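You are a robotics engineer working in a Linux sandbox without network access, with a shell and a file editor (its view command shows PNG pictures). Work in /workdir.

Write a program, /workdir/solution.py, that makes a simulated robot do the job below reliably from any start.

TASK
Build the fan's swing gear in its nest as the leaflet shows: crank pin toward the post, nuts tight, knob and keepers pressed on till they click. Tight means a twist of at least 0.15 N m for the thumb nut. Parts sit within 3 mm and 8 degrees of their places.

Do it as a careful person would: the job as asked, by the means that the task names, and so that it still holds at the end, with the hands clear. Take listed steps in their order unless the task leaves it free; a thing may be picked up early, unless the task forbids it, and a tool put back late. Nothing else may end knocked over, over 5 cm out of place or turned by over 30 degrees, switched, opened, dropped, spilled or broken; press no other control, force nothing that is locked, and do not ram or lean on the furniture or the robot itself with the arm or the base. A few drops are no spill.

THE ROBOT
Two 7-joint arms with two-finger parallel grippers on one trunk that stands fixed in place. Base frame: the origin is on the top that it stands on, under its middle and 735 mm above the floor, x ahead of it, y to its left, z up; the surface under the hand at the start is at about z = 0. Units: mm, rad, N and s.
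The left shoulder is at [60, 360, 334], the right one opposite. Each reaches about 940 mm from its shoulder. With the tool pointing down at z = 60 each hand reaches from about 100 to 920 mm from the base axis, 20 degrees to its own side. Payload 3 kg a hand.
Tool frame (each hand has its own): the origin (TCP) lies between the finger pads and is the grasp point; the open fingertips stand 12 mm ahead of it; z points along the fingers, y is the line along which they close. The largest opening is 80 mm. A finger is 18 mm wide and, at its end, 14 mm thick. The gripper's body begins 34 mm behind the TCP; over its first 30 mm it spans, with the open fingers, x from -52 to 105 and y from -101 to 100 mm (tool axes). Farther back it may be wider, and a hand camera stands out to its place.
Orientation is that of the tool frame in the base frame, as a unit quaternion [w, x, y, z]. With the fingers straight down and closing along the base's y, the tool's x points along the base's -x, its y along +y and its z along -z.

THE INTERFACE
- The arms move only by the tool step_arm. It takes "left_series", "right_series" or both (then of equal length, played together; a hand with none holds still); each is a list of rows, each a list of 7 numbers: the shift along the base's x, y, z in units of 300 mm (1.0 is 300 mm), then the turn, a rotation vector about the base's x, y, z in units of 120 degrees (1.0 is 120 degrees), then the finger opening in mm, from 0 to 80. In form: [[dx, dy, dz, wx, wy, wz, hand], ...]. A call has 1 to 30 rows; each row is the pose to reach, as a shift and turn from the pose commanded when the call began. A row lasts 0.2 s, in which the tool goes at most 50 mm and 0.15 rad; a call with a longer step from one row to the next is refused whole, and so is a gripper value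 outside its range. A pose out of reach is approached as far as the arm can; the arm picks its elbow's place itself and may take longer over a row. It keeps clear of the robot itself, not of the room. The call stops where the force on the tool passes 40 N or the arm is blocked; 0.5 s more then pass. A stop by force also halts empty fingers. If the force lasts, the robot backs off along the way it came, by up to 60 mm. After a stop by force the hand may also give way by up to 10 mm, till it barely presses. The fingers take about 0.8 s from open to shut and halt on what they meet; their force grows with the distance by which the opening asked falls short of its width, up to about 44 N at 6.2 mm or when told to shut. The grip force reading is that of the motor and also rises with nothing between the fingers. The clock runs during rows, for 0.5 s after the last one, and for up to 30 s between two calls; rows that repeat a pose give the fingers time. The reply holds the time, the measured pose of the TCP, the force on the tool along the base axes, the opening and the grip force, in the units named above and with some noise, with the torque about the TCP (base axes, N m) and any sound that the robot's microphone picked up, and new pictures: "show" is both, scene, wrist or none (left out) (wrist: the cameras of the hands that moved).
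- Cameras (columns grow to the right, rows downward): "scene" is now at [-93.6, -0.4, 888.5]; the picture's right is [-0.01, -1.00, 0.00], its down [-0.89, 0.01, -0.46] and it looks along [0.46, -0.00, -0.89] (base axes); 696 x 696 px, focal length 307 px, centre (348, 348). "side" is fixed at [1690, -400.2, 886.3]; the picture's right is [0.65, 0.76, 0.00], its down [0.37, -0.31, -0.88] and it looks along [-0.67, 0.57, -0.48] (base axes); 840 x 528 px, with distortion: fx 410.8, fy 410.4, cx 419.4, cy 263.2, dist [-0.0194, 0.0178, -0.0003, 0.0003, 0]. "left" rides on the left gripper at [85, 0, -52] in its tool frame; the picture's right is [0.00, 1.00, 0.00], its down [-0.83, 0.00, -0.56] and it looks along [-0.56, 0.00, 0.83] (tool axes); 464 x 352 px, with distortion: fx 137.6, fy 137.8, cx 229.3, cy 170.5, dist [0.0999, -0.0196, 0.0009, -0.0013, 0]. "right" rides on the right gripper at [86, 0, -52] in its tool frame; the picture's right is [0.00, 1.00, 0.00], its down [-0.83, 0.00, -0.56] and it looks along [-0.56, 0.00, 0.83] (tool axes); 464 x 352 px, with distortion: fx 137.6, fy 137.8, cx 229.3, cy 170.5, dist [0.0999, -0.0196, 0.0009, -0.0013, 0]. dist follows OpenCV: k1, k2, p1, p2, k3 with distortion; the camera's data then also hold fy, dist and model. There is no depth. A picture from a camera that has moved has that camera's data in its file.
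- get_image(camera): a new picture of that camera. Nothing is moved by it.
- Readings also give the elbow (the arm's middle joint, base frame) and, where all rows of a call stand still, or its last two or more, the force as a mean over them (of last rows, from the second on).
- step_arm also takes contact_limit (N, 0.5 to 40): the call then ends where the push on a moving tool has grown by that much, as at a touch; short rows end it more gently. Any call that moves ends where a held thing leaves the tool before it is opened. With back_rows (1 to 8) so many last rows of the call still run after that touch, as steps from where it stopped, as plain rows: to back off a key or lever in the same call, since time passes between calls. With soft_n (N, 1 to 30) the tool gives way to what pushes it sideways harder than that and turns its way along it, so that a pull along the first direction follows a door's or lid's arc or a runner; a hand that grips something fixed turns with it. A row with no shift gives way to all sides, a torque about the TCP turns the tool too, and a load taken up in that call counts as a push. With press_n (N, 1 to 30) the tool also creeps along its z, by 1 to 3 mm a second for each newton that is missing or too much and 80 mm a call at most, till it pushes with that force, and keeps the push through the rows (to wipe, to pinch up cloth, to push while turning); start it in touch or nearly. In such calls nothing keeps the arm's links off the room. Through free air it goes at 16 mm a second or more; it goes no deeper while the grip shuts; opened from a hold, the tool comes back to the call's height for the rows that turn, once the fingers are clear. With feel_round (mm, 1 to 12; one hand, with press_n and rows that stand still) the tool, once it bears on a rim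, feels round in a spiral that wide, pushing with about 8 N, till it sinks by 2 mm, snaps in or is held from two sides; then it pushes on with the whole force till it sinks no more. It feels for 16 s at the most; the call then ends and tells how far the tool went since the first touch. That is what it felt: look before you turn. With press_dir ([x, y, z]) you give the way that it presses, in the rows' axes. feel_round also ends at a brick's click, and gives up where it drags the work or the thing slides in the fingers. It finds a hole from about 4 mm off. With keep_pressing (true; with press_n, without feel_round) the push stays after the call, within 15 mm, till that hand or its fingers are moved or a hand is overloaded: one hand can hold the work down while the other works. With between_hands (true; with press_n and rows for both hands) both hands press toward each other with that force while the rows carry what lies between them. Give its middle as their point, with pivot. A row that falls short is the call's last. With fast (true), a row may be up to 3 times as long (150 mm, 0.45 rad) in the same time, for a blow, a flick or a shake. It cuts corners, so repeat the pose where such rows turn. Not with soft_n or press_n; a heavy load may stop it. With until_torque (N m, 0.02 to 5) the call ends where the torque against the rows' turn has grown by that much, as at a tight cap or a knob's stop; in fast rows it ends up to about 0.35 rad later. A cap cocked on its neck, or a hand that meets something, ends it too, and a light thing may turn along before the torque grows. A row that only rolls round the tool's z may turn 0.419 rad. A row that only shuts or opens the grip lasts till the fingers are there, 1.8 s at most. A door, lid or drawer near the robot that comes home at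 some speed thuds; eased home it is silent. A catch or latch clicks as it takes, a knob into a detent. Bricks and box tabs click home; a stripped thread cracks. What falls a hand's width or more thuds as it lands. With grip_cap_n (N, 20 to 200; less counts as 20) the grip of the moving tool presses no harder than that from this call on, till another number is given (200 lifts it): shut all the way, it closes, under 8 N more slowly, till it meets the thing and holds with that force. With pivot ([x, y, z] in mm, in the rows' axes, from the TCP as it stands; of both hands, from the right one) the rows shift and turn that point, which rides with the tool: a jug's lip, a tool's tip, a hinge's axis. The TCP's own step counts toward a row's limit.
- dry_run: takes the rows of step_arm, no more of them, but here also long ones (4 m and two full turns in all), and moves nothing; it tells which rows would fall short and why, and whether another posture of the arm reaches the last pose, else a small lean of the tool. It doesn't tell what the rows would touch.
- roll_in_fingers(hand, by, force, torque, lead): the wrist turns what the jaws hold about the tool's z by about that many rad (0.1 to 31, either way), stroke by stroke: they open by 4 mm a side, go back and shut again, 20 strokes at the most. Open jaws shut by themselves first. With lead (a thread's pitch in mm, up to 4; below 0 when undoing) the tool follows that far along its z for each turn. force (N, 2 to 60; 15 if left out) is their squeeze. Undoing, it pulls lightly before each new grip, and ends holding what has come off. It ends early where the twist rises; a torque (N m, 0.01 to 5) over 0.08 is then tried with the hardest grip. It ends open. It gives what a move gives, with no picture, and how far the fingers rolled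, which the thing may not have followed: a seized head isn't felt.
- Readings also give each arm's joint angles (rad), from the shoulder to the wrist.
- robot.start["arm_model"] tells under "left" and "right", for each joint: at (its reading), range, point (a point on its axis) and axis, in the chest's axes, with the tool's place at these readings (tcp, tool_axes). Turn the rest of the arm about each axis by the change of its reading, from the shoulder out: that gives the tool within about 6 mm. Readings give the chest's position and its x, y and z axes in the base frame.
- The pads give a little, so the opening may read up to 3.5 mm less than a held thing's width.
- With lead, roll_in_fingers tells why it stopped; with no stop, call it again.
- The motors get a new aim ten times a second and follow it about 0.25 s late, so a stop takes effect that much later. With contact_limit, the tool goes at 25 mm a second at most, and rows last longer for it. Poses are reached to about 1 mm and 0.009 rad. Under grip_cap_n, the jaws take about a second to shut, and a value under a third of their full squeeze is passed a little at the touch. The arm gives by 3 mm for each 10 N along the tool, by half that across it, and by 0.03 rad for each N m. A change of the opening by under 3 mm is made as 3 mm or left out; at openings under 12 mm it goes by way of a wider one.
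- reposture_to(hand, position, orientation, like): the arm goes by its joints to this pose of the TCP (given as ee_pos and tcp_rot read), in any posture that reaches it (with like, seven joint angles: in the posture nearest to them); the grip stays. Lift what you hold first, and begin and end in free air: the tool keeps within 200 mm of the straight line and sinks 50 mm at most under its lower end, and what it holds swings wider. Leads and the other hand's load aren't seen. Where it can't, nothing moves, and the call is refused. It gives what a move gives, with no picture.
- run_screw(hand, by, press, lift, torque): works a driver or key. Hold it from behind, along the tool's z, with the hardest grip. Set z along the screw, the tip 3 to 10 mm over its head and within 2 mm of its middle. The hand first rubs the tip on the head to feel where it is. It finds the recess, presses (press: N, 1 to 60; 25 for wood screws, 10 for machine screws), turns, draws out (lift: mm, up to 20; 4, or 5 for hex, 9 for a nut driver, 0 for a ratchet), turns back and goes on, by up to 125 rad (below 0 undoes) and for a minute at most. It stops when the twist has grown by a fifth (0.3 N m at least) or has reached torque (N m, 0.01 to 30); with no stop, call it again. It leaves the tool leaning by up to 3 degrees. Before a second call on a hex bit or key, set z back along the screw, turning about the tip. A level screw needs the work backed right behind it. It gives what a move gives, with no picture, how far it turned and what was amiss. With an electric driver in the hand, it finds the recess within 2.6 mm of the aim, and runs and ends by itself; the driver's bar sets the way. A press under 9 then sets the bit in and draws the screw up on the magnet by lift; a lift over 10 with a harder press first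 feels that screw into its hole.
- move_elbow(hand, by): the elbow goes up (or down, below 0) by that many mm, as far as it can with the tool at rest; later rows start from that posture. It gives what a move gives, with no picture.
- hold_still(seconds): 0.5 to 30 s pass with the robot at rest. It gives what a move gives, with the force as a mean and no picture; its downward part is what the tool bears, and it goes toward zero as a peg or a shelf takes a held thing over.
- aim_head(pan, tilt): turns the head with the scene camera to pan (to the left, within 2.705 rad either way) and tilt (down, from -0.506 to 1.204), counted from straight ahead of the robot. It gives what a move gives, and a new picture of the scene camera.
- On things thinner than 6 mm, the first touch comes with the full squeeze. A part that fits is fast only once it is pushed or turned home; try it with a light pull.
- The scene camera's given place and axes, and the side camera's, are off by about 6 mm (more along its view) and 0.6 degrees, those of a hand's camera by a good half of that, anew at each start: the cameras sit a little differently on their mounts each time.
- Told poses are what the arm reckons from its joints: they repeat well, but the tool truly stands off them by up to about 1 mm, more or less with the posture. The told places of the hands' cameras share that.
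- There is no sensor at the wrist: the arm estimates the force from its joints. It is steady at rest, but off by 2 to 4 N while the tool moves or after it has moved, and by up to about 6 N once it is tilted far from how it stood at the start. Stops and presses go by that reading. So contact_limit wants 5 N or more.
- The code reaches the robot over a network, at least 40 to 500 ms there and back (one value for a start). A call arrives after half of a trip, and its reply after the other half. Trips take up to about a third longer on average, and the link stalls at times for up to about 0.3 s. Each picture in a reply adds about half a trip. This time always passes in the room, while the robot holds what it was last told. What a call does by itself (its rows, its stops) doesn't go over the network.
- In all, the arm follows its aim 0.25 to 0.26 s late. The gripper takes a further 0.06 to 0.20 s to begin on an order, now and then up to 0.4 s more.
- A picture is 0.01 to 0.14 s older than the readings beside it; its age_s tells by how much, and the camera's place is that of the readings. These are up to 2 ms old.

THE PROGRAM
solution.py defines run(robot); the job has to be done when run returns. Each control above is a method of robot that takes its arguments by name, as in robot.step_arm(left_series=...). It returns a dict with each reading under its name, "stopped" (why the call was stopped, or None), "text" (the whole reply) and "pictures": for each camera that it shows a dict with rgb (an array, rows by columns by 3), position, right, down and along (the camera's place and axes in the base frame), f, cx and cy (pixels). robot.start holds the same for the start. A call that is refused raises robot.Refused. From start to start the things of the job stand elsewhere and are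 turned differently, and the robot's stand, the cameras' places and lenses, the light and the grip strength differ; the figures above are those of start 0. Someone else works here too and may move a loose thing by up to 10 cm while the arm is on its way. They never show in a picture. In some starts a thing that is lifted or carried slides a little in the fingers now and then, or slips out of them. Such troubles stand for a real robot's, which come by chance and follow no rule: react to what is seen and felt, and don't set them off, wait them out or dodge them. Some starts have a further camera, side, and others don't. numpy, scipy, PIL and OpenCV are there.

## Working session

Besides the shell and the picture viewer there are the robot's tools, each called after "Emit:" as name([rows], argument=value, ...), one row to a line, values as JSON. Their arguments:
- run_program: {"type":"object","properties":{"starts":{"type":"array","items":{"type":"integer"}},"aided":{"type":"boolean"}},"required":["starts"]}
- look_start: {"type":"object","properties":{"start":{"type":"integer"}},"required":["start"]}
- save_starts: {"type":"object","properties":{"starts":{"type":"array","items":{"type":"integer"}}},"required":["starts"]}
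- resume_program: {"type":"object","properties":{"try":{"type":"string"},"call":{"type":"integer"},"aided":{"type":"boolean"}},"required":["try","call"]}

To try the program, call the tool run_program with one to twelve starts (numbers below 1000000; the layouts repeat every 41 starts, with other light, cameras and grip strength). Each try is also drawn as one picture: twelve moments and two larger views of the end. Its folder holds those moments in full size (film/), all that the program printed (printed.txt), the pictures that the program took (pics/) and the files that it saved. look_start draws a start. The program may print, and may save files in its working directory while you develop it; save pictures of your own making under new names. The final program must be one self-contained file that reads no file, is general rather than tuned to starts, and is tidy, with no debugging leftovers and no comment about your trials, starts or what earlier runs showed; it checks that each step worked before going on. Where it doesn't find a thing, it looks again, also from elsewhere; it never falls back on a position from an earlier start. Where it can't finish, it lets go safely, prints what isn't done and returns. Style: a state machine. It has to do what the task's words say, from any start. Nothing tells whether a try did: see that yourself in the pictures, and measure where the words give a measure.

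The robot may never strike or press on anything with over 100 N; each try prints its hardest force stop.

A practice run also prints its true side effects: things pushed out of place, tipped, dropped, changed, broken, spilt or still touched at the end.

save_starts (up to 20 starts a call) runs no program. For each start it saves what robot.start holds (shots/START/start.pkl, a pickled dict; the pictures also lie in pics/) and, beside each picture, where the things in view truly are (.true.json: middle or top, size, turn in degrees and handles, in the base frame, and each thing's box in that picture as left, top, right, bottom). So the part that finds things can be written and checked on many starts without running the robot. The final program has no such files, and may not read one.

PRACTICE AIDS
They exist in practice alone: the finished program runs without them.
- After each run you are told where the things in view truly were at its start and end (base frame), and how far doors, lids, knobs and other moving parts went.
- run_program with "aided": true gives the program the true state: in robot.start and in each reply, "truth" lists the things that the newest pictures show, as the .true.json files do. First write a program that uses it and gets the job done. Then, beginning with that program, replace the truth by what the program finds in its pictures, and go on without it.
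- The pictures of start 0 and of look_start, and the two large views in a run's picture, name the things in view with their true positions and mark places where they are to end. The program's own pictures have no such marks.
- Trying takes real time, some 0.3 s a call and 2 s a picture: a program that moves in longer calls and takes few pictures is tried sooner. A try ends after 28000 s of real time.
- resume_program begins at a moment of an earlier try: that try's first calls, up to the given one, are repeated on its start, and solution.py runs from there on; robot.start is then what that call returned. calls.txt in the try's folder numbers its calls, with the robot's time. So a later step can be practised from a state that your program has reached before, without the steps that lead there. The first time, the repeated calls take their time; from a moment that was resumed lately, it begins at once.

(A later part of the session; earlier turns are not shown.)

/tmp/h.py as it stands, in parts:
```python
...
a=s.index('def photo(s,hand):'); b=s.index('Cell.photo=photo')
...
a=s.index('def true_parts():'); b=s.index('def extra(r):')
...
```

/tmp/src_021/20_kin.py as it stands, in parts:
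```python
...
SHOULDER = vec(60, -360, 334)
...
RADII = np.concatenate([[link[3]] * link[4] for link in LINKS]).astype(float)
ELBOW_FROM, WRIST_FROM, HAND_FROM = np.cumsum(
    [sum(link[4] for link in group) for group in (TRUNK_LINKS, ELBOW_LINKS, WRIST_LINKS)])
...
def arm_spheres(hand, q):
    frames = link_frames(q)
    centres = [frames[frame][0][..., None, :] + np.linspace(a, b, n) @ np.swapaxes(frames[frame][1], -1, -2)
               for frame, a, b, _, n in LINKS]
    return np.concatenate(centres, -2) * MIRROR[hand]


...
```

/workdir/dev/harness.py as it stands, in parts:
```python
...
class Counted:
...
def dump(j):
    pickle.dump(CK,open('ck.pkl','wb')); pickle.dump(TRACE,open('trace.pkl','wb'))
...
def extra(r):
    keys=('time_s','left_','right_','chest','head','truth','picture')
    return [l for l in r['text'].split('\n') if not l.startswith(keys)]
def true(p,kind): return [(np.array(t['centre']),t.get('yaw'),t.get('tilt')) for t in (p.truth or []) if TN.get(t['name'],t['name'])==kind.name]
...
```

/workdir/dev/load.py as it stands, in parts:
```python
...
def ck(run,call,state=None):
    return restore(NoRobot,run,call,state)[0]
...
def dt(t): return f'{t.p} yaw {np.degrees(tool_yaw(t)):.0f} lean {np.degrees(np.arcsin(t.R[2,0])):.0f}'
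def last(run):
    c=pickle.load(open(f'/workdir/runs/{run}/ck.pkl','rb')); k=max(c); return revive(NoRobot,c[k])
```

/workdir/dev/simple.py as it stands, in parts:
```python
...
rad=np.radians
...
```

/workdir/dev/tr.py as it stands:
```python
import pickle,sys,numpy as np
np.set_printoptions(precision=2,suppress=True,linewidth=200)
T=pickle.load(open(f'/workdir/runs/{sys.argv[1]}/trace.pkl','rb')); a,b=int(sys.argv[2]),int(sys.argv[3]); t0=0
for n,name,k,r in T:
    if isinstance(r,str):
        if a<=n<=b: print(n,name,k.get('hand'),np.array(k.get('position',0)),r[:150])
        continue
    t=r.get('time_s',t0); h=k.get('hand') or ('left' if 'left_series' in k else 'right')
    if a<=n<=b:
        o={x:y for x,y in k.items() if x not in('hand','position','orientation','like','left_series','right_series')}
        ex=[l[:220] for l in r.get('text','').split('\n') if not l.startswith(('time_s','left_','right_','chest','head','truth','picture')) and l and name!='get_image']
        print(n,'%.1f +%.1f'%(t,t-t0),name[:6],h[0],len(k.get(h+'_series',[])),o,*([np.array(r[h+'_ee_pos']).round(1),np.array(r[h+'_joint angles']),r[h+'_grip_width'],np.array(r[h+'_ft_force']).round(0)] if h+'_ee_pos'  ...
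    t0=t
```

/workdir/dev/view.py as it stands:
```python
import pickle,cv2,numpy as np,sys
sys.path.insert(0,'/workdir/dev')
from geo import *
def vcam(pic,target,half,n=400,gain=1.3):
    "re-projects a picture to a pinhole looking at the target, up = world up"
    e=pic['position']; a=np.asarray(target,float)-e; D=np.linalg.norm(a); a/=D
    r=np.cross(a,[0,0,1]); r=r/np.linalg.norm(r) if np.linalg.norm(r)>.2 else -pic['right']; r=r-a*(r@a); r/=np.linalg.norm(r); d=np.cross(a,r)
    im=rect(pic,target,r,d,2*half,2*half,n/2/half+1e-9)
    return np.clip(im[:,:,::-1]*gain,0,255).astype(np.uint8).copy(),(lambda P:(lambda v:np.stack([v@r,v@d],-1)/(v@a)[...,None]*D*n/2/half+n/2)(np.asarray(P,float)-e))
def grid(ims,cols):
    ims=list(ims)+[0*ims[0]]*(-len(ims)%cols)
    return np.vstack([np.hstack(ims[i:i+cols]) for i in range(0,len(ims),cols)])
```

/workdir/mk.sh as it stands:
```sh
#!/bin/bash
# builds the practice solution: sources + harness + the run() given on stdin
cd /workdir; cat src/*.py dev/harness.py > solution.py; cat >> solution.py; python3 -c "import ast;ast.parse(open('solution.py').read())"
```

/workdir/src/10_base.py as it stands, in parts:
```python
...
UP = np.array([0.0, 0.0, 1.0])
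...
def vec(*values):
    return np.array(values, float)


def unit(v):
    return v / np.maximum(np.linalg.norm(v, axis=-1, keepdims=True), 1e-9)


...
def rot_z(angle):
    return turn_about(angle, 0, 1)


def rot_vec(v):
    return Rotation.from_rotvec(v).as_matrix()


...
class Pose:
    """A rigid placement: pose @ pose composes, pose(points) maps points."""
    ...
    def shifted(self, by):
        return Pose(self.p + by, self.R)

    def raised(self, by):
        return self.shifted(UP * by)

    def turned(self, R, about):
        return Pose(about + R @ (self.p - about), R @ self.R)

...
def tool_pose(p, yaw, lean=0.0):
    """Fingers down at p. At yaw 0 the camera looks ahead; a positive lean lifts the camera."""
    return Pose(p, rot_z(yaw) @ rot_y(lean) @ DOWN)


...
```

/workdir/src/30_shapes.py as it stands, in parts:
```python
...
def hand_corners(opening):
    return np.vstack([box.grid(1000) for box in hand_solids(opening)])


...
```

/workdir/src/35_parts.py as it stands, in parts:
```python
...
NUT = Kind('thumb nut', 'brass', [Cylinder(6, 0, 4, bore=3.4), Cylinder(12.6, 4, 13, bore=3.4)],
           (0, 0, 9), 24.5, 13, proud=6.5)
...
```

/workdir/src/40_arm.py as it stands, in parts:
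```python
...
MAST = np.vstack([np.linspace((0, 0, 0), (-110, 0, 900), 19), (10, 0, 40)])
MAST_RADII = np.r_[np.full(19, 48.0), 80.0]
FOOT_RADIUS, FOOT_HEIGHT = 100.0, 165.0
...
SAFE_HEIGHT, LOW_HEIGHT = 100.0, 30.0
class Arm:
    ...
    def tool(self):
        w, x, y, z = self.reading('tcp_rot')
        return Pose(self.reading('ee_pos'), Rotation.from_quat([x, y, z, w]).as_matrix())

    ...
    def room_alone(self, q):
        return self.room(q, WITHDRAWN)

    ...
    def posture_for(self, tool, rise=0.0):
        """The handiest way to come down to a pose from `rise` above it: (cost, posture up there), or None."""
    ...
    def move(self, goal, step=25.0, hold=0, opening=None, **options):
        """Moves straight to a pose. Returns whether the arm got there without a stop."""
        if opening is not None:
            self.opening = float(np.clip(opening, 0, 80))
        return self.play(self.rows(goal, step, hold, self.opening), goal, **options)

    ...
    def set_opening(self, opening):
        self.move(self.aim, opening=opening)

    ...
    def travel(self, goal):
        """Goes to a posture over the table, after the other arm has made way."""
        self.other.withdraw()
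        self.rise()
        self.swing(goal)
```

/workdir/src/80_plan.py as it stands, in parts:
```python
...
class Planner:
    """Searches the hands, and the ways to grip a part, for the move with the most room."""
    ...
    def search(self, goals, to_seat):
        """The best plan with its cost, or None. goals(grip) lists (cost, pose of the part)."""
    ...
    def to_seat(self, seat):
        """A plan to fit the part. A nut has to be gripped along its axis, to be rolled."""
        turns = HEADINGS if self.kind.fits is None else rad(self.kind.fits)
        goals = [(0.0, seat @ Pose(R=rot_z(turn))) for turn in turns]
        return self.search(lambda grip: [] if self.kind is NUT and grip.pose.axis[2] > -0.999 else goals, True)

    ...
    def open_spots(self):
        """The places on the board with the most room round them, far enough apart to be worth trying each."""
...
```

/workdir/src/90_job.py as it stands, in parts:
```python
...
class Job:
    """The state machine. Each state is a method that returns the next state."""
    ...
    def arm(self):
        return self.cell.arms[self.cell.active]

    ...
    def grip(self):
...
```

```bash
cd /workdir && python3 dev/tr.py 024_start12 388 402 | cut -c1-420; echo; python3 dev/tr.py 024_start6 464 476 | cut -c1-420; tail -40 runs/024_start12/dev.txt | cut -c1-200
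```

```text
388 886.6 +0.0 get_im r 0 {'camera': 'left'}
389 893.0 +6.4 repost l 0 {} [345.8 272.  804.3] [ 0.29 -0.56  0.    1.41  0.    1.89 -0.01] 80.0 [1. 0. 2.]
390 895.9 +2.9 repost r 0 {} [ 672.  -233.   485.4] [ 0.9  -0.17 -0.6   2.12 -1.49  0.63 -0.36] 80.0 [-1. -2.  0.]
391 898.6 +2.7 repost r 0 {} [ 274.8 -245.6  115.5] [ 1.46  0.13 -1.07  2.68 -2.85 -0.41 -0.63] 80.0 [ 0. -1.  0.]
392 902.9 +4.3 step_a r 4 {'contact_limit': 14} [ 213.4 -277.6   57.4] [ 0.79  0.13 -0.61  2.95 -2.41 -0.12 -1.29] 36.0 [-1. -1.  0.] right joints allow a turn about the tool's z of: [0.0, -0.349]
393 904.3 +1.4 step_a r 2 {'contact_limit': 14} [ 213.5 -278.2   44.3] [ 0.35  0.17 -0.2   2.94 -2.4  -0.05 -1.34] 36.0 [-0. -2.  0.] right joints allow a turn about the tool's z of: [1.047, -0.349]
394 904.3 +0.0 get_im r 0 {'camera': 'right'}
395 905.6 +1.3 step_a r 1 {} [ 212.5 -278.8   44.4] [ 0.34  0.17 -0.19  2.94 -2.4  -0.05 -1.33] 36.0 [-1. -2.  0.] right joints allow a turn about the tool's z of: [1.047, -0.349]
396 907.3 +1.7 step_a r 5 {'contact_limit': 10} [ 212.2 -278.7   27.5] [ 0.13  0.25  0.04  2.91 -2.5   0.02 -1.22] 36.0 [-2. -1.  0.] right joints allow a turn about the tool's z of: [1.047, -0.349]
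397 908.6 +1.3 step_a r 1 {} [ 212.2 -278.7   27.5] [ 0.13  0.25  0.04  2.91 -2.5   0.02 -1.22] 23.9 [-2. -2.  0.] right joints allow a turn about the tool's z of: [1.047, -0.349]
398 908.6 +0.0 get_im r 0 {'camera': 'right'}
399 910.9 +2.3 step_a r 4 {} [ 211.4 -278.5   81.9] [ 1.34  0.07 -0.97  2.89 -2.88 -0.22 -0.63] 23.9 [-0. -2. -1.] right hand out of reach, approached as far as the arm can: row 3 (row 3: joint 5 at its end (1 is at the shoulder); short by 11.0 mm and 0.0 rad) right joints allow a turn about the tool's z of: [0.175, -0.524]
400 911.8 +0.9 step_a r 2 {} [ 211.6 -278.8   82.9] [ 1.39  0.07 -1.02  2.89 -2.88 -0.23 -0.63] 23.9 [-1. -1. -0.] right hand out of reach, approached as far as the arm can: row 1 (row 1: the arm would meet the robot's body; short by 16.0 mm and 0.0 rad) right joints allow a turn about the tool's z of: [0.0, -0.524]
401 912.7 +0.9 step_a r 2 {} [ 211.7 -278.8   82.9] [ 1.39  0.07 -1.02  2.89 -2.88 -0.23 -0.63] 23.9 [-0. -2. -0.] right hand out of reach, approached as far as the arm can: row 1 (row 1: the arm would meet the robot's body; short by 16.0 mm and 0.0 rad) right joints allow a turn about the tool's z of: [0.0, -0.524]
402 913.6 +0.9 step_a r 2 {} [ 211.7 -278.8   82.9] [ 1.39  0.07 -1.02  2.89 -2.88 -0.23 -0.63] 23.9 [-0. -2. -0.] right hand out of reach, approached as far as the arm can: row 1 (row 1: the arm would meet the robot's body; short by 16.0 mm and 0.0 rad) right joints allow a turn about the tool's z of: [0.0, -0.524]

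464 1100.0 +2.0 step_a l 1 {} [420.8 118.7 112.5] [ 0.63  0.11 -0.04  2.62  0.02  0.41  0.84] 80.0 [ 3. -1. -2.] left joints allow a turn about the tool's z of: [4.538, -1.222]
465 1103.7 +3.7 repost l 0 {} [384.4 118.3 130.2] [ 0.59  0.07 -0.    2.55  0.27  0.78 -1.09] 80.0 [ 5. -1. -2.]
466 1106.8 +3.1 repost l 0 {} [306.2  88.4 129.2] [ 0.8   0.08 -0.15  2.57  0.59  0.99 -2.68] 80.0 [-1. -1.  0.]
467 1106.8 +0.0 get_im r 0 {'camera': 'left'}
468 1121.3 +14.5 repost l 0 {} [346.1 271.4 804.1] [ 0.27 -0.55  0.01  1.4   0.02  1.9  -0.01] 80.0 [ 3. -2.  1.]
469 1126.0 +4.7 repost r 0 {} [477.8 -13.4 336.5] [ 1.15  0.28 -0.05  2.3  -1.8   1.85 -2.05] 80.0 [ 0.  2. -6.]
470 1130.2 +4.2 repost r 0 {} [ 122.7 -109.7  186.1] [ 1.06 -0.24 -0.02  2.77 -2.71 -0.48 -1.54] 80.0 [ 2.  2. -1.]
471 1133.0 +2.8 repost r 0 {} [  -2.6 -188.   114.8] [ 1.74  0.11 -0.12  2.76 -2.81 -0.52 -2.86] 80.0 [-1.  1.  2.]
472 1137.3 +4.3 step_a r 7 {'contact_limit': 14} [  -3.2 -188.4   34. ] [ 1.55  0.4   0.    2.71 -2.65 -0.29 -3.1 ] 35.7 [-2. -0.  1.] right joints allow a turn about the tool's z of: [0.175, 0.0]
473 1137.3 +0.0 get_im r 0 {'camera': 'right'}
474 1139.0 +1.7 step_a r 1 {} [  -0.8 -187.7   34.1] [ 1.54  0.4  -0.    2.71 -2.66 -0.29 -3.11] 35.7 [-3.  0.  0.] right joints allow a turn about the tool's z of: [0.175, 0.0]
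475 1140.4 +1.4 step_a r 5 {'contact_limit': 10} [  -0.9 -187.8   31.2] [ 1.54  0.41  0.    2.71 -2.66 -0.28 -3.11] 35.7 [-2.  1.  1.] right hand out of reach, approached as far as the arm can: row 2 (row 2: the arm would meet the robot's body; short by 6.0 mm and 0.0 rad) right joints allow a turn about the tool's z of: [0.175, 0.0]
476 1141.7 +1.3 step_a r 1 {} [  -1.  -187.8   31.2] [ 1.54  0.41  0.    2.71 -2.66 -0.28 -3.11] 43.7 [-2.  1.  1.] right joints allow a turn about the tool's z of: [0.175, 0.0]
  case [ 0.06 -0.55  0.04] 0.65 error [  0.18   0.15 -16.88] [0.02 0.26 0.07]
[344] t=654 cpu=68 pic=86 step 8 thumb nut: insert
  short by 11.24 [ 0.33 -0.3 ] [0.9 1.3 1.1]
  felt, short by 5.44 [0.63 0.7 ] [-2.8 -0.3  0.8] ["left joints allow a turn about the tool's z of: [5.236, -1.92]", 'the left tool went since the first touch: [-0.1, 0.7, -0.3]', 'stopped in row 3 (
[347] t=664 cpu=68 pic=86 step 8 thumb nut: screw
  rolled 20.595 False [ 0.47  0.9  17.81]
  rolled 15.708 False [ 0.57  1.2  16.11]
  rolled 2.81 True [-0.23  1.   16.31]
[353] t=829 cpu=68 pic=86 step 8 thumb nut: tighten
  twist 0.156 0.012 23.9 28.3 [ 0.57  0.4  15.41] -2.037
[379] t=870 cpu=68 pic=86 step 8 thumb nut: verify
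  near seat [0.34 0.25 0.21] [-0.04  0.3  -0.  ] 0.87 TRUE [(([-188.02, -227.7 ,  -47.69]), (-20.0, 0)), (([-0.02,  0.3 , -0.69]), (141.0, 0))]
[388] t=887 cpu=69 pic=88 step 8 thumb nut: next_step
[388] t=887 cpu=69 pic=88 step 9 thumb nut: choose
  plan 3.67 True right [ 213.48 -277.94   27.12] yaw -137 lean 0 -> [319.01 -49.92  75.12] yaw 0 lean 0
[388] t=887 cpu=71 pic=88 step 9 thumb nut: approach
  near [-1.51 -0.9   0.04] [0. 0. 0.] 0.82 [ 211.97 -278.85   18.66] [(([ 213., -278.,   19.]), -20.0, 0), (([401., -50.,  66.]), 141.0, 0)]
[395] t=906 cpu=71 pic=89 step 9 thumb nut: grip
  width 23.9 [-2.  -1.5  0.4] [0.23 0.15 0.34]
  in hand TRUE [(([ 2.06,  0.36, -0.51]), (-20.0, 0))]
[398] t=909 cpu=71 pic=90 step 9 thumb nut: carry
  TROUBLE 9 the right arm did not get through: out of reach
[399] t=911 cpu=71 pic=90 step 9 thumb nut: recover
  TROUBLE 9 the right arm did not get through: out of reach
[400] t=912 cpu=71 pic=90 step 9 thumb nut: recover
  TROUBLE 9 the right arm did not get through: out of reach
[401] t=913 cpu=71 pic=90 step 9 thumb nut: recover
  TROUBLE 9 the right arm did not get through: out of reach
[402] t=914 cpu=71 pic=90 step 9 thumb nut: recover
  TROUBLE 9 the right arm did not get through: out of reach
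[403] t=914 cpu=71 pic=90 step 9 thumb nut: recover
  TROUBLE 9 the right arm did not get through: out of reach
[404] t=915 cpu=71 pic=90 step 9 thumb nut: recover
  TROUBLE 9 the right arm did not get through: out of reach
[405] t=916 cpu=71 pic=90 step 9 thumb nut: recover
  TROUBLE 9 the right arm did not get through: out of reach
[406] t=917 cpu=71 pic=90 step 9 thumb nut: recover
  TROUBLE 9 the right arm did not get through: out of reach
  TROUBLE gave up
Not done: thumb nut, link, pull knob, keeper, keeper
```

```bash
cd /workdir && cat > /tmp/postures.py <<'E'
# statistics of postures used at grips, and of all "meet the robot" events
import pickle,glob,numpy as np,re
np.set_printoptions(precision=2,suppress=True,linewidth=200)
for f in sorted(glob.glob('/workdir/runs/02[1-4]*/trace.pkl')):
    T=pickle.load(open(f,'rb')); seen=0
    for n,name,k,r in T:
        if isinstance(r,str): continue
        h=k.get('hand') or ('left' if 'left_series' in k else 'right')
        tx=r.get('text','')
        if ('meet' in tx or 'out of reach' in tx) and seen<4:
            seen+=1
            print(f.split('/')[-2],n,name,h,np.array(r[h+'_ee_pos']).round(),np.array(r[h+'_joint angles']),[l[:200] for l in tx.split('\n') if 'meet' in l or 'out of reach' in l])
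E
python3 /tmp/postures.py
```

```text
021_start10 53 step_arm left [ 203. -395.  145.] [ 1.21  0.85  0.1   1.34  0.69  0.9  -1.74] ["left hand out of reach, approached as far as the arm can: row 4 (row 4: the arm would meet the robot's body; short by 4.0 mm and 0.087 rad)"]
021_start10 54 step_arm left [ 203. -395.  145.] [ 1.21  0.85  0.1   1.34  0.68  0.9  -1.74] ["left hand out of reach, approached as far as the arm can: row 1 (row 1: the arm would meet the robot's body; short by 4.0 mm and 0.087 rad)"]
024_start12 399 step_arm right [ 211. -278.   82.] [ 1.34  0.07 -0.97  2.89 -2.88 -0.22 -0.63] ['right hand out of reach, approached as far as the arm can: row 3 (row 3: joint 5 at its end (1 is at the shoulder); short by 11.0 mm and 0.0 rad)']
024_start12 400 step_arm right [ 212. -279.   83.] [ 1.39  0.07 -1.02  2.89 -2.88 -0.23 -0.63] ["right hand out of reach, approached as far as the arm can: row 1 (row 1: the arm would meet the robot's body; short by 16.0 mm and 0.0 rad)"]
024_start12 401 step_arm right [ 212. -279.   83.] [ 1.39  0.07 -1.02  2.89 -2.88 -0.23 -0.63] ["right hand out of reach, approached as far as the arm can: row 1 (row 1: the arm would meet the robot's body; short by 16.0 mm and 0.0 rad)"]
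024_start12 402 step_arm right [ 212. -279.   83.] [ 1.39  0.07 -1.02  2.89 -2.88 -0.23 -0.63] ["right hand out of reach, approached as far as the arm can: row 1 (row 1: the arm would meet the robot's body; short by 16.0 mm and 0.0 rad)"]
024_start6 475 step_arm right [  -1. -188.   31.] [ 1.54  0.41  0.    2.71 -2.66 -0.28 -3.11] ["right hand out of reach, approached as far as the arm can: row 2 (row 2: the arm would meet the robot's body; short by 6.0 mm and 0.0 rad)"]
024_start6 482 step_arm right [ -91. -258.  127.] [ 0.44  0.09  1.62  2.86 -2.73 -0.46 -3.12] ["right hand out of reach, approached as far as the arm can: row 2 (row 2: the arm would meet the robot's body; short by 9.0 mm and 0.035 rad)"]
024_start6 506 step_arm right [  -2. -188.   36.] [ 1.58  0.4  -0.02  2.71 -2.67 -0.3  -3.11] ["right hand out of reach, approached as far as the arm can: row 1 (row 1: the arm would meet the robot's body; short by 4.0 mm and 0.0 rad)"]
024_start6 529 step_arm right [  -2. -188.   37.] [ 1.61  0.39 -0.07  2.72 -2.62 -0.3  -3.17] ["right hand out of reach, approached as far as the arm can: row 1 (row 1: the arm would meet the robot's body; short by 5.0 mm and 0.0 rad)"]
```

```bash
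cd /workdir && grep -n "thumb nut" runs/024_start6/dev.txt | cut -c1-260 | head -60; ls runs/024_start6 shots | head -60
```

```text
21:  sighting thumb nut [ 156.5  -148.11   17.43] 0.65
22:  inspect thumb nut [ 156.5  -148.11   17.43] 0.6
23:  inspect thumb nut [ 153.55 -149.58   17.43] 0.57
24:  fit thumb nut [ 153.51 -147.3    20.65] [0. 0. 1.] -58 [1.18 0.83 0.45] [(([ 155., -148.,   19.]), 107.0, 0), (([  -3., -190.,    7.]), -35.0, 0)]
25:  sighting thumb nut [  14.33 -188.9    17.43] 0.54
26:  inspect thumb nut [  -1.87 -188.9     5.43] 0.51
27:  inspect thumb nut [  -3.35 -188.9     5.43] 0.61
28:  fit thumb nut [  -3.77 -189.53    7.55] [0. 0. 1.] 119 [1.7  0.86 0.73] [(([ 155., -148.,   19.]), 107.0, 0), (([  -3., -190.,    7.]), -35.0, 0)]
217:[392] t=820 cpu=93 pic=98 step 8 thumb nut: choose
219:[392] t=820 cpu=98 pic=98 step 8 thumb nut: approach
221:  TROUBLE 8 the thumb nut is not where it was
222:[395] t=834 cpu=98 pic=99 step 8 thumb nut: recover
223:[397] t=838 cpu=98 pic=99 step 8 thumb nut: survey
224:  sighting thumb nut [ 221.6  -218.63   17.43] 0.59
225:  inspect thumb nut [ 221.6  -218.63   17.43] 0.6
226:  inspect thumb nut [ 220.13 -217.16   17.43] 0.57
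227:  fit thumb nut [ 220.   -215.74   20.74] [0. 0. 1.] 120 [1.56 0.86 0.55] [(([ 221., -216.,   19.]), 102.0, 0), (([  -3., -190.,    7.]), -35.0, 0)]
228:[409] t=856 cpu=100 pic=102 step 8 thumb nut: choose
230:[409] t=856 cpu=104 pic=102 step 8 thumb nut: approach
232:[415] t=876 cpu=104 pic=103 step 8 thumb nut: grip
235:[418] t=880 cpu=104 pic=104 step 8 thumb nut: carry
236:[421] t=886 cpu=104 pic=104 step 8 thumb nut: align
243:[427] t=891 cpu=105 pic=107 step 8 thumb nut: insert
245:[428] t=894 cpu=105 pic=107 step 8 thumb nut: screw
249:[434] t=1049 cpu=105 pic=107 step 8 thumb nut: tighten
251:[459] t=1091 cpu=105 pic=107 step 8 thumb nut: verify
253:[467] t=1107 cpu=106 pic=109 step 8 thumb nut: next_step
254:[467] t=1107 cpu=106 pic=109 step 9 thumb nut: choose
256:[467] t=1107 cpu=115 pic=109 step 9 thumb nut: approach
258:[474] t=1139 cpu=116 pic=110 step 9 thumb nut: grip
260:[475] t=1140 cpu=116 pic=110 step 9 thumb nut: recover
261:[477] t=1143 cpu=116 pic=110 step 9 thumb nut: survey
262:  sighting thumb nut [  -3.08 -191.29   17.43] 0.62
264:[482] t=1155 cpu=118 pic=111 step 9 thumb nut: recover
265:[483] t=1156 cpu=118 pic=111 step 9 thumb nut: survey
266:  sighting thumb nut [  -3.77 -190.69   17.43] 0.62
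267:  inspect thumb nut [  -3.77 -190.69    5.43] 0.64
268:  inspect thumb nut [  -3.77 -190.69    5.43] 0.64
269:  fit thumb nut [  -2.82 -189.29    6.24] [0. 0. 1.] 0 [1.69 0.82 0.71] [(([351., 100.,  66.]), 49.0, 0), (([  -3., -190.,    7.]), -35.0, 0)]
270:[499] t=1201 cpu=128 pic=114 step 9 thumb nut: choose
272:[499] t=1201 cpu=136 pic=114 step 9 thumb nut: approach
274:[505] t=1225 cpu=136 pic=115 step 9 thumb nut: grip
276:[506] t=1226 cpu=136 pic=115 step 9 thumb nut: recover
277:[508] t=1229 cpu=136 pic=115 step 9 thumb nut: survey
278:  sighting thumb nut [  -4.11 -190.83   17.43] 0.62
279:  inspect thumb nut [  -4.11 -190.83    5.43] 0.64
280:  inspect thumb nut [  -4.11 -190.83    5.43] 0.64
281:  fit thumb nut [  -2.81 -189.23    6.2 ] [0. 0. 1.] 0 [1.69 0.82 0.68] [(([351., 100.,  66.]), 49.0, 0), (([  -3., -190.,    7.]), -35.0, 0)]
282:[522] t=1264 cpu=142 pic=118 step 9 thumb nut: choose
284:[522] t=1264 cpu=150 pic=118 step 9 thumb nut: approach
286:[528] t=1288 cpu=151 pic=119 step 9 thumb nut: grip
288:[529] t=1289 cpu=151 pic=119 step 9 thumb nut: recover
289:[531] t=1292 cpu=151 pic=119 step 9 thumb nut: survey
290:  sighting thumb nut [  -2.76 -191.39   17.43] 0.61
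291:  inspect thumb nut [  -4.24 -189.92    5.43] 0.63
292:  inspect thumb nut [  -4.24 -189.92    5.43] 0.63
293:  fit thumb nut [  -2.75 -189.14    6.41] [0. 0. 1.] 0 [1.73 0.85 0.69] [(([351., 100.,  66.]), 49.0, 0), (([  -3., -190.,    7.]), -35.0, 0)]
294:[547] t=1338 cpu=159 pic=122 step 9 thumb nut: choose
296:[547] t=1338 cpu=167 pic=122 step 9 thumb nut: approach
298:[553] t=1362 cpu=168 pic=123 step 9 thumb nut: grip
runs/024_start6:
calls.txt
ck.pkl
dev.txt
film
film.png
log.pkl
pics
printed.txt
solution.py
trace.pkl

shots:
0
1
10
11
12
13
14
15
16
17
18
19
2
3
4
5
6
7
8
9
```

```bash
cd /workdir && cat > /tmp/a.py <<'E'
exec(open('/workdir/dev/load.py').read())
def gaps(arm,q):
    q=np.atleast_2d(q); spheres = arm_spheres(arm.hand, q)
    far, far_radii = spheres[:, WRIST_FROM:], RADII[WRIST_FROM:]
    moving, radii = spheres[:, ELBOW_FROM - 8:], RADII[ELBOW_FROM - 8:]
    from_foot = np.hypot(far[..., 0] - SHOULDER[0], np.abs(far[..., 1]) + SHOULDER[1]) - FOOT_RADIUS
    foot = np.hypot(np.maximum(from_foot, 0), np.maximum(far[..., 2] - FOOT_HEIGHT, 0)) - far_radii
    d=np.linalg.norm(spheres[0,:ELBOW_FROM,None]-far[0,None],axis=-1)-RADII[:ELBOW_FROM,None]-far_radii
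    i,k=np.unravel_index(d.argmin(),d.shape)
    d2=np.linalg.norm(MAST[:,None]-moving[0,None],axis=-1)-MAST_RADII[:,None]-radii
    i2,k2=np.unravel_index(d2.argmin(),d2.shape)
    return 'own %.0f (%d,%d %s) mast %.0f (%d,%d %s) foot %.0f (%d)'%(d.min(),i,k+WRIST_FROM,far[0,k].round(),d2.min(),i2,k2+ELBOW_FROM-8,moving[0,k2].round(),foot.min(),foot.argmin()+WRIST_FROM)
j=last('024_start12'); a=j.cell.arms['right']
print(ELBOW_FROM,WRIST_FROM,HAND_FROM,len(RADII))
for q in ([0.13,0.25,0.04,2.91,-2.5,0.02,-1.22],[1.39,0.07,-1.02,2.89,-2.88,-0.23,-0.63],[1.54,0.41,0,2.71,-2.66,-0.28,-3.11],[1.58,0.4,-0.02,2.71,-2.67,-0.3,-3.11],[1.61,0.39,-0.07,2.72,-2.62,-0.3,-3.17],[0.44,0.09,1.62,2.86,-2.73,-0.46,-3.12],[1.74,0.11,-0.12,2.76,-2.81,-0.52,-2.86]):
    print(q,gaps(a,vec(*q)))
print(gaps(j.cell.arms['left'],vec(1.21,0.85,0.1,1.34,0.69,0.9,-1.74)))
E
python3 /tmp/a.py
```

```text
17 23 36 49
[0.13, 0.25, 0.04, 2.91, -2.5, 0.02, -1.22] own 54 (4,44 [ 203. -288.   86.]) mast 161 (19,36 [ 162. -227.   89.]) foot 14 (44)
[1.39, 0.07, -1.02, 2.89, -2.88, -0.23, -0.63] own 28 (9,32 [ 213. -279.  335.]) mast 176 (19,36 [ 162. -226.  145.]) foot 14 (44)
[1.54, 0.41, 0, 2.71, -2.66, -0.28, -3.11] own 43 (0,42 [ -30. -237.  118.]) mast 10 (4,29 [ 60. -63. 209.]) foot 13 (36)
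[1.58, 0.4, -0.02, 2.71, -2.67, -0.3, -3.11] own 43 (0,42 [ -30. -239.  123.]) mast 5 (4,29 [ 55. -62. 212.]) foot 13 (36)
[1.61, 0.39, -0.07, 2.72, -2.62, -0.3, -3.17] own 44 (0,42 [ -29. -238.  123.]) mast 12 (4,29 [ 62. -64. 214.]) foot 14 (36)
[0.44, 0.09, 1.62, 2.86, -2.73, -0.46, -3.12] own 30 (12,33 [ -56. -207.  333.]) mast 26 (6,30 [ -39. -122.  300.]) foot 4 (36)
[1.74, 0.11, -0.12, 2.76, -2.81, -0.52, -2.86] own 51 (6,36 [  67. -214.  174.]) mast -2 (6,29 [ 36. -58. 292.]) foot 11 (36)
own 248 (16,23 [ 163. -151.  488.]) mast 70 (9,19 [100.  67. 485.]) foot 14 (48)
```

```bash
cd /workdir && cat > /tmp/a2.py <<'E'
exec(open('/workdir/dev/load.py').read())
import itertools
for run,call in (('024_start12',388),('024_start6',467)):
    j=ck(run,call,'choose'); part=[p for p in j.cell.loose if p.kind is NUT][0]
    for hands in (('left',),('right',)):
        HANDS=hands; t=time.time()
        pl=Planner(j.cell,part,[])
        for name,f in (('seat',lambda: pl.to_seat(j.seat)),('board',pl.to_open_board)):
            r=f()
            if r:
                p=r[1]; a=j.cell.arms[p.hand]
                print(run,hands,name,round(r[0],2),dt(part.pose@p.grip.pose),p.pick_posture,'room',a.room_alone(p.pick_posture),round(time.time()-t,1))
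            else: print(run,hands,name,None,round(time.time()-t,1))
    HANDS=('left','right')
E
python3 /tmp/a2.py
cat > /tmp/where.py <<'E'
import json,glob,numpy as np
for s in range(20):
    seen={}
    for f in glob.glob(f'/workdir/shots/{s}/**/*.true.json',recursive=True):
        d=json.load(open(f)); d=d if isinstance(d,list) else d.get('things',d)
        for t in d:
            c=t.get('centre') or t.get('top'); seen[(t['name'],tuple(np.round(c)))]=t
    b=[k[1] for k in seen if 'board' in k[0] or 'case'==k[0][-4:]]
    print(s,b[:1],[(k[0],*map(int,k[1]),seen[k].get('tilt')) for k in seen if (np.hypot(k[1][0]-60,abs(k[1][1])-360)<230 or k[1][0]<170 or k[1][2]<11) and 'bench' not in k[0] and 'board' not in k[0]])
E
python3 /tmp/where.py | sed 's/np.float64//g' | cut -c1-330
```

```text
024_start12 ('left',) seat None 1.3
024_start12 ('left',) board 1.7 [ 214.26 -277.91   27.07] yaw -177 lean -7 [ 1.    0.64  0.34  1.77 -0.11  0.79 -1.74] room [-2.86] 3.6
024_start12 ('right',) seat 3.67 [ 213.48 -277.94   27.12] yaw -137 lean 0 [ 1.49  0.14 -1.1   2.68 -2.83 -0.42 -0.64] room [68.58] 1.5
024_start12 ('right',) board 3.16 [ 213.48 -277.94   27.12] yaw -137 lean 0 [ 1.49  0.14 -1.1   2.68 -2.83 -0.42 -0.64] room [68.58] 3.8
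024_start6 ('left',) seat None 1.2
024_start6 ('left',) board 5.47 [  -1.56 -185.9    16.79] yaw 59 lean 30 [ 1.22  0.53  0.26  2.01 -2.37 -0.28 -1.41] room [9.64] 9.5
024_start6 ('right',) seat None 1.4
024_start6 ('right',) board 3.54 [  -2.96 -188.2    15.23] yaw 59 lean 15 [ 1.79  0.11 -0.17  2.76 -2.81 -0.52 -2.86] room [-2.55] 4.7
0 [((360.0), (32.0), (45.0))] [('clutch spindle', 270, 300, 44, 0), ('thumb nut', 140, -249, 7, 0), ('pull knob', 204, -385, 9, 0), ('link keeper', 331, -378, 6, 0)]
1 [((360.0), (-68.0), (45.0))] [('thumb nut', 238, -245, 19, 0), ('pull knob', 189, -345, 9, 0)]
2 [((360.0), (32.0), (45.0))] [('clutch spindle', 270, 300, 44, 0), ('thumb nut', 134, -216, 7, 0), ('pull knob', 249, -337, 21, 0)]
3 [((360.0), (32.0), (45.0))] [('clutch spindle', 270, 300, 44, 0), ('thumb nut', 192, -261, 11, 57), ('pull knob', 241, -353, 21, 0)]
4 [((310.0), (82.0), (45.0))] [('worm shaft', 245, 270, 26, 0), ('clutch spindle', 220, 350, 44, 0), ('crank gear', 269, 400, 44, 0), ('thumb nut', 59, -223, 7, 0), ('pull knob', 206, -209, 21, 0)]
5 [] [('clutch spindle', 270, 300, 44, 0), ('thumb nut', 153, -77, 7, 0), ('pull knob', 164, -237, 9, 0)]
6 [] [('worm shaft', 244, 270, 26, 0), ('clutch spindle', 220, 350, 44, 0), ('idler axle', 220, 420, 32, 0), ('idler gear', 277, 364, 23, 0), ('clutch spring', 132, -101, 5, 0), ('thumb nut', 155, -148, 19, 0), ('thumb nut', -3, -190, 7, 0), ('pull knob', 180, -247, 21, 0)]
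7 [((360.0), (32.0), (45.0))] [('clutch spindle', 270, 300, 44, 0), ('thumb nut', 276, -361, 19, 0), ('pull knob', 176, -283, 9, 0)]
8 [] [('clutch spindle', 270, 300, 44, 0), ('thumb nut', 209, -355, 19, 0), ('pull knob', 251, -337, 21, 0)]
9 [((310.0), (32.0), (45.0))] [('clutch spindle', 220, 300, 44, 0), ('thumb nut', 140, -106, 9, 32), ('thumb nut', 231, -384, 12, 90), ('pull knob', 190, -333, 21, 0)]
10 [((360.0), (-18.0), (45.0))] [('thumb nut', 215, -251, 19, 0), ('thumb nut', 253, -401, 19, 0), ('pull knob', 185, -400, 9, 0), ('link keeper', 405, -466, 6, 0)]
11 [((360.0), (-68.0), (45.0))] [('thumb nut', 279, -406, 19, 0), ('pull knob', 203, -323, 21, 0)]
12 [((360.0), (-68.0), (45.0))] [('thumb nut', 213, -278, 19, 0), ('thumb nut', 276, -343, 19, 0), ('pull knob', 269, -493, 9, 0)]
13 [] [('clutch spindle', 270, 300, 44, 0), ('thumb nut', 176, -231, 7, 0), ('pull knob', 225, -293, 21, 0), ('link keeper', 390, -377, 6, 0)]
14 [((360.0), (82.0), (45.0))] [('clutch spindle', 270, 350, 44, 0), ('thumb nut', 255, -297, 19, 0), ('pull knob', 175, -249, 9, 0)]
15 [((360.0), (-118.0), (45.0))] [('clutch spring', 244, -303, 17, 0), ('thumb nut', 178, -288, 12, 90), ('pull knob', 212, -471, 21, 0), ('link keeper', 367, -526, 8, 0)]
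16 [((360.0), (32.0), (45.0))] [('clutch spindle', 270, 300, 44, 0), ('thumb nut', 243, -364, 19, 0), ('pull knob', 218, -230, 21, 0), ('link keeper', 349, -421, 6, 0), ('link keeper', 447, -422, 6, 0)]
17 [((360.0), (-68.0), (45.0))] [('pull knob', 261, -368, 21, 0)]
18 [] [('worm shaft', 244, 270, 26, 0), ('clutch spindle', 220, 350, 44, 0), ('thumb nut', 12, -233, 7, 0), ('pull knob', 219, -348, 9, 0)]
19 [((360.0), (32.0), (45.0))] [('clutch spindle', 270, 300, 44, 0), ('pull knob', 251, -255, 21, 0)]
```

```bash
cd /workdir && sed -n '254,400p' runs/024_start6/dev.txt | grep -E "plan|TROUBLE" | cut -c1-200; grep -l dry_run dev/*.py /tmp/*.py runs/*/solution.py 2>/dev/null | head; grep -h -m3 -A3 "dry_run" runs/00*/printed.txt 2>/dev/null| head -20 | cut -c1-300
```

```text
  plan 3.54 False right [  -2.96 -188.2    15.23] yaw 59 lean 15 -> [220.74   1.69  27.55] yaw 30 lean 15
  TROUBLE 9 the fingers met something on the way down
  TROUBLE 9 the right arm did not get through: out of reach
  plan 4.81 False right [  -2.05 -187.94   15.23] yaw 60 lean 15 -> [ 350.05 -148.91   27.55] yaw 30 lean 15
  TROUBLE 9 the fingers met something on the way down
  plan 6.3 False right [  -2.03 -187.89   15.23] yaw 60 lean 15 -> [ 350.05 -148.91   27.55] yaw 30 lean 15
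  TROUBLE 9 the fingers met something on the way down
  plan 7.8 False right [  -1.98 -187.79   15.23] yaw 60 lean 15 -> [ 350.05 -148.91   27.55] yaw 30 lean 15
  TROUBLE 9 the fingers met something on the way down
  plan 9.34 False right [  -1.97 -188.02   15.23] yaw 57 lean 15 -> [ 350.05 -148.91   27.55] yaw 30 lean 15
  TROUBLE 9 the fingers met something on the way down
  plan 11.04 False right [  -1.95 -188.28   15.23] yaw 59 lean 15 -> [220.74   1.69  27.55] yaw 30 lean 15
  TROUBLE 9 the fingers met something on the way down
  TROUBLE 9 the right arm did not get through: out of reach
  plan 12.56 False right [  -2.32 -188.42   15.23] yaw 60 lean 15 -> [220.74   1.69  27.55] yaw 30 lean 15
  TROUBLE 9 the fingers met something on the way down
  TROUBLE gave up
dev/simple.py
runs/004_start0/solution.py
runs/006_start1/solution.py
runs/007_start1/solution.py
runs/008_start1/solution.py
runs/009_start2/solution.py
runs/010_start2/solution.py
runs/011_start2/solution.py
runs/012_start2/solution.py
runs/013_start2/solution.py
```

```bash
cd /workdir && cat > /tmp/hov.py <<'E'
exec(open('/workdir/dev/load.py').read())
j=ck('024_start6',467,'choose')
for hand in HANDS:
  a=j.cell.arms[hand]
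  for p in ((-3,-190),(12,-233),(59,-223),(134,-216)):
    out=[]
    for yaw in range(-180,180,30):
        for lean in (-30,-15,0,15,30):
            t=tool_pose((*p,16),rad(yaw),rad(lean))
            if t(hand_corners(36))[:,2].min()<0: continue
            r=a.posture_for(t,96)
            if r: out.append((yaw,lean,round(r[0],1)))
    print(hand,p,out)
E
python3 /tmp/hov.py | sed 's/np.float64//g'; grep -n -B2 -A6 dry_run dev/simple.py | head -30
```

```text
left (-3, -190) [(60, 30, (4.1))]
left (12, -233) []
left (59, -223) [(-90, -30, (4.9))]
left (134, -216) [(-150, -30, (0.7)), (-150, -15, (0.9)), (-120, -30, (1.1)), (-120, -15, (0.6)), (-90, -30, (2.5))]
right (-3, -190) [(-120, -15, (3.8)), (60, 15, (3.5))]
right (12, -233) []
right (59, -223) []
right (134, -216) []
16-        if s.last['stopped'] or 'out of reach' in s.last['text'] or 'press_n' in kw: s.cmd[h]=s.tool(h)
17-        return s.last
18:    def dry(s,h,T): return s.r.dry_run(**{h+'_series':s.rows(h,T,1000)})['text']
19-    def rep(s,h,T,like=None):
20-        Q=postures(h,T)
21-        if not len(Q): print('noik',T.p); return False
22-        q=Q[np.argmin(np.abs(Q[:,2])+0.3*np.abs(Q[:,4])+0.3/(joint_margin(Q)*10+.1) if like is None else np.abs(Q-like).sum(1))]
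23-        x,y,z,w=Rotation.from_matrix(T.R).as_quat()
24-        try: s.last=s.r.reposture_to(hand=h,position=T.p.tolist(),orientation=[w,x,y,z],like=q.tolist())
```

```bash
cd /workdir && cat > /tmp/a3.py <<'E'
exec(open('/workdir/dev/load.py').read())
j=ck('024_start6',467,'choose'); part=[p for p in j.cell.loose if p.kind is NUT][0]
for xy in ((-3,-190),(12,-233),(59,-223),(134,-216),(153,-77),(100,-120),(40,-150),(-50,-200),(-100,-150)):
    part.pose=Pose((*xy,0))
    for hands in (('left',),('right',)):
        HANDS=hands; t=time.time()
        pl=Planner(j.cell,part,[])
        r=pl.search(partial(pl.goals_at,pl.open_spots()[0]),False)
        if r:
            p=r[1]; a=j.cell.arms[p.hand]
            print(xy,hands,round(r[0],2),dt(part.pose@p.grip.pose),p.pick_posture,'room',a.room_alone(p.pick_posture),round(time.time()-t,1))
        else: print(xy,hands,None,round(time.time()-t,1))
E
python3 /tmp/a3.py; grep -A1 -E "step [89] thumb nut: choose" runs/021_start4/dev.txt | cut -c1-200
```

```text
(-3, -190) ('left',) 4.84 [  -0.27 -186.74   16.36] yaw 50 lean 30 [ 0.57  0.66  0.87  2.35 -1.1   0.05 -3.07] room [4.11] 8.0
(-3, -190) ('right',) 3.91 [  -1.9  -188.09   17.21] yaw 60 lean 15 [ 1.88  0.1  -0.26  2.76 -2.81 -0.53 -2.88] room [-3.35] 4.3
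(12, -233) ('left',) None 9.4
(12, -233) ('right',) 8.0 [   8.82 -229.21   17.95] yaw 130 lean 45 [ 2.03 -0.21  0.07  3.01 -0.12  1.12 -0.08] room [16.47] 8.0
(59, -223) ('left',) 5.17 [  60.45 -219.01   16.36] yaw -110 lean -30 [ 0.87  0.53  0.5   2.28 -1.07 -0.08  0.42] room [8.79] 7.4
(59, -223) ('right',) 7.78 [  59.86 -218.13   17.95] yaw 80 lean 45 [ 1.62 -0.2  -0.14  3.    0.05  1.13  0.06] room [19.34] 8.3
(134, -216) ('left',) None 1.5
(134, -216) ('right',) None 1.6
(153, -77) ('left',) None 1.0
(153, -77) ('right',) None 1.0
(100, -120) ('left',) 1.67 [ 100. -120.   15.] yaw 100 lean 0 [ 0.57  0.33  0.86  2.44 -0.5   0.54 -2.69] room [1.01] 2.2
(100, -120) ('right',) 2.59 [ 100.68 -120.39   14.95] yaw 150 lean -7 [ 1.67  0.06 -0.52  2.72 -2.71 -0.39  1.27] room [37.6] 3.0
(40, -150) ('left',) 2.91 [  40. -150.   15.] yaw -120 lean 0 [ 0.31  0.9   1.29  2.27 -1.15  0.97  0.26] room [3.35] 2.0
(40, -150) ('right',) 2.59 [  40. -150.   15.] yaw 140 lean 0 [ 2.76  0.18 -1.22  2.68 -2.73 -0.43  1.86] room [9.99] 2.2
(-50, -200) ('left',) 3.21 [ -50.5  -199.4    14.95] yaw -50 lean -7 [ 2.82  0.72 -1.02  2.15  0.84  0.67  0.38] room [-0.54] 2.0
(-50, -200) ('right',) 5.58 [ -52.12 -196.32   16.36] yaw 120 lean 30 [ 2.07 -0.26  0.09  3.    0.07  0.93  0.  ] room [22.36] 9.3
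(-100, -150) ('left',) 1.87 [-100. -150.   15.] yaw -10 lean 0 [ 2.82  0.54 -0.92  2.24  0.7   0.68  1.22] room [-3.9] 2.7
(-100, -150) ('right',) 2.06 [ -99.61 -149.32   14.95] yaw 60 lean 7 [ 2.32 -0.11 -0.11  2.89  0.26  0.43  0.92] room [14.24] 3.5
[359] t=686 cpu=74 pic=89 step 8 thumb nut: choose
  plan [(1.03)] True left [233.62 -49.36  26.94] yaw -0 lean 0 -> [350.99 100.03  74.94] yaw 0 lean 0
--
[392] t=930 cpu=81 pic=97 step 8 thumb nut: choose
  plan [(1.42)] True left [351.08  99.86  75.67] yaw -0 lean 0 -> [350.99 100.03  74.94] yaw 0 lean 0
```

```bash
cd /workdir && ./mk.sh <<'E'
def run(robot):
    import sys; out=sys.stdout; sys.stdout=open('dev.txt','w')
    j=Job(Counted(robot)); c=j.cell; c.board=Pose((360,-100,12)); c.case.pose=c.board
    R=np.random.default_rng(1)
    seeds=[('right',(-2,-188,22),60,15),('right',(9,-229,22),130,45),('right',(60,-218,22),80,45),('right',(-3,-190,22),-120,-15),('right',(-52,-196,22),120,30),
           ('left',(0,-187,22),50,30),('left',(60,-219,22),-110,-30),('left',(40,-150,22),-120,0),('left',(134,-216,22),-120,-15)]
    try:
      for hand,p,yaw,lean in seeds:
        a=c.arms[hand]; t=tool_pose(p,rad(yaw),rad(lean))
        try:
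            f=a.posture_for(t,SAFE_HEIGHT-t(hand_corners(36))[:,2].min())
            if not f: print('SEED none',hand,p,file=out); continue
            c.travel(hand,f[1]); a.set_opening(36); top=a.aim
            a.move(t.raised(30)); a.move(t,10)
            print('SEED',CALLS[0],hand,p,a.tool.p,a.q,extra(c.reply)[:1],file=out); home=a.aim
            for i in range(22):
                d=unit(R.normal(0,1,3)*(1,1,0))*R.uniform(25,60)+UP*R.uniform(0,30)
                g=home.shifted(d); g=g.turned(rot_z(R.normal(0,0.2))@rot_vec(g.R[:,1]*R.normal(0,0.12)),g.p)
                g=g.raised(max(0,5-g(hand_corners(36))[:,2].min()))
                a.move(g,12,hold=1); a.move(home,20)
            a.move(t.raised(30)); a.move(top)
        except Exception as e: print('ERR',repr(e)[:200],file=out)
    finally: dump(j); sys.stdout=out
E
```

```text
(no output)
```

Emit:
run_program(starts=[17], aided=true)

```text
start 17: the program ran to its end; ended at 790 s after 470 calls; force stops 0; side effects: none; picture: runs/025_start17/film.png
truly, at the start (base frame, mm): worm shaft middle [295.0, 120.0, 26.0], turned -90.0 degrees; clutch spindle middle [270.0, 200.0, 44.0], turned -90.0 degrees; idler gear middle [407.0, 354.0, 23.0], turned 21.0 degrees; crank gear middle [504.0, 208.0, 44.0], turned 75.0 degrees; worm gear middle [335.0, 167.0, 20.0], turned 12.0 degrees; gear case lid middle [446.0, -390.0, 23.0], turned -131.0 degrees; swing link middle [335.0, -250.0, 23.0], turned -90.0 degrees; thumb nut middle [293.0, -313.0, 19.0], turned 145.0 degrees; pull knob middle [261.0, -368.0, 21.0], turned -139.0 degrees; link keeper middle [470.0, -270.0, 18.0], turned -151.0 degrees; link keeper middle [335.0, -405.0, 18.0], turned -90.0 degrees; swing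 gear leaflet middle [632.0, -50.0, 133.0], turned -90.0 degrees; gear case middle [360.0, -68.0, 45.0], turned -90.0 degrees; swing gear board middle [360.0, -50.0, 14.0], turned -90.0 degrees
truly, at the end (base frame, mm): worm shaft middle [298.0, 120.0, 26.0], turned -90.0 degrees; clutch spindle middle [273.0, 200.0, 44.0], turned -90.0 degrees; idler gear middle [409.0, 355.0, 23.0], turned 22.0 degrees; crank gear middle [507.0, 210.0, 44.0], turned 75.0 degrees; worm gear middle [338.0, 168.0, 20.0], turned 12.0 degrees; gear case lid middle [453.0, -389.0, 23.0], turned -131.0 degrees; swing link middle [341.0, -249.0, 23.0], turned -90.0 degrees; thumb nut middle [299.0, -312.0, 19.0], turned 145.0 degrees; thumb nut middle [193.0, -394.0, 7.0], turned -54.0 degrees; pull knob middle [268.0, -368.0, 21.0], turned -139.0 degrees; link keeper middle [476.0, -268.0, 18.0], turned -151.0 degrees; gear case middle [365.0, -67.0, 45.0], turned -90.0 degrees; swing gear board middle [365.0, -49.0, 14.0], turned -90.0 degrees
SEED 7 right (-2, -188, 22) [  -1.8 -187.9   39.7] [ 1.56  0.38  0.01  2.71 -2.71 -0.3  -3.05] ["right hand out of reach, approached as far as the arm can: row 2 (row 2: the arm would meet the robot's body; short by 8.0 mm and 0.0 rad)"]
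SEED 60 right (9, -229, 22) [   8.9 -229.    21.9] [ 1.94  0.26  0.09  2.93 -0.28  0.74  0.05] ["right joints allow a turn about the tool's z of: [0.175, 0.0]"]
SEED 113 right (60, -218, 22) [  59.9 -218.1   21.9] [ 1.59  0.26 -0.06  2.92  0.15  0.74 -0.03] ["right joints allow a turn about the tool's z of: [0.873, -1.396]"]
SEED 165 right (-3, -190, 22) [  -3.  -189.9   22.1] [ 1.59  0.44 -0.06  2.72 -2.55 -0.26 -0.11] ["right joints allow a turn about the tool's z of: [0.175, -1.396]"]
SEED 217 right (-52, -196, 22) [ -52.3 -195.9   21.8] [ 1.98  0.19  0.15  2.94 -0.02  0.53  0.06] ["right joints allow a turn about the tool's z of: [2.094, -4.189]"]
SEED 271 left (0, -187, 22) [   0.  -186.7   21.9] [ 0.75  0.9   0.64  2.11 -1.79  0.02 -2.5 ] ["left joints allow a turn about the tool's z of: [0.349, -0.524]"]
SEED 322 left (60, -219, 22) [  60.4 -219.4   22. ] [ 1.34  0.72  0.04  2.22 -0.79 -0.35  0.26] ["left joints allow a turn about the tool's z of: [0.349, -0.349]"]
SEED 373 left (40, -150, 22) [  39.7 -150.2   22.1] [ 0.48  1.01  1.04  2.2  -1.33  0.85  0.34] ["left joints allow a turn about the tool's z of: [2.443, -1.745]"]
SEED 424 left (134, -216, 22) [ 133.6 -215.8   21.6] [ 1.52  0.62 -0.03  2.13  0.78  0.23 -1.35] ["left joints allow a turn about the tool's z of: [0.698, -0.873]"]
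```

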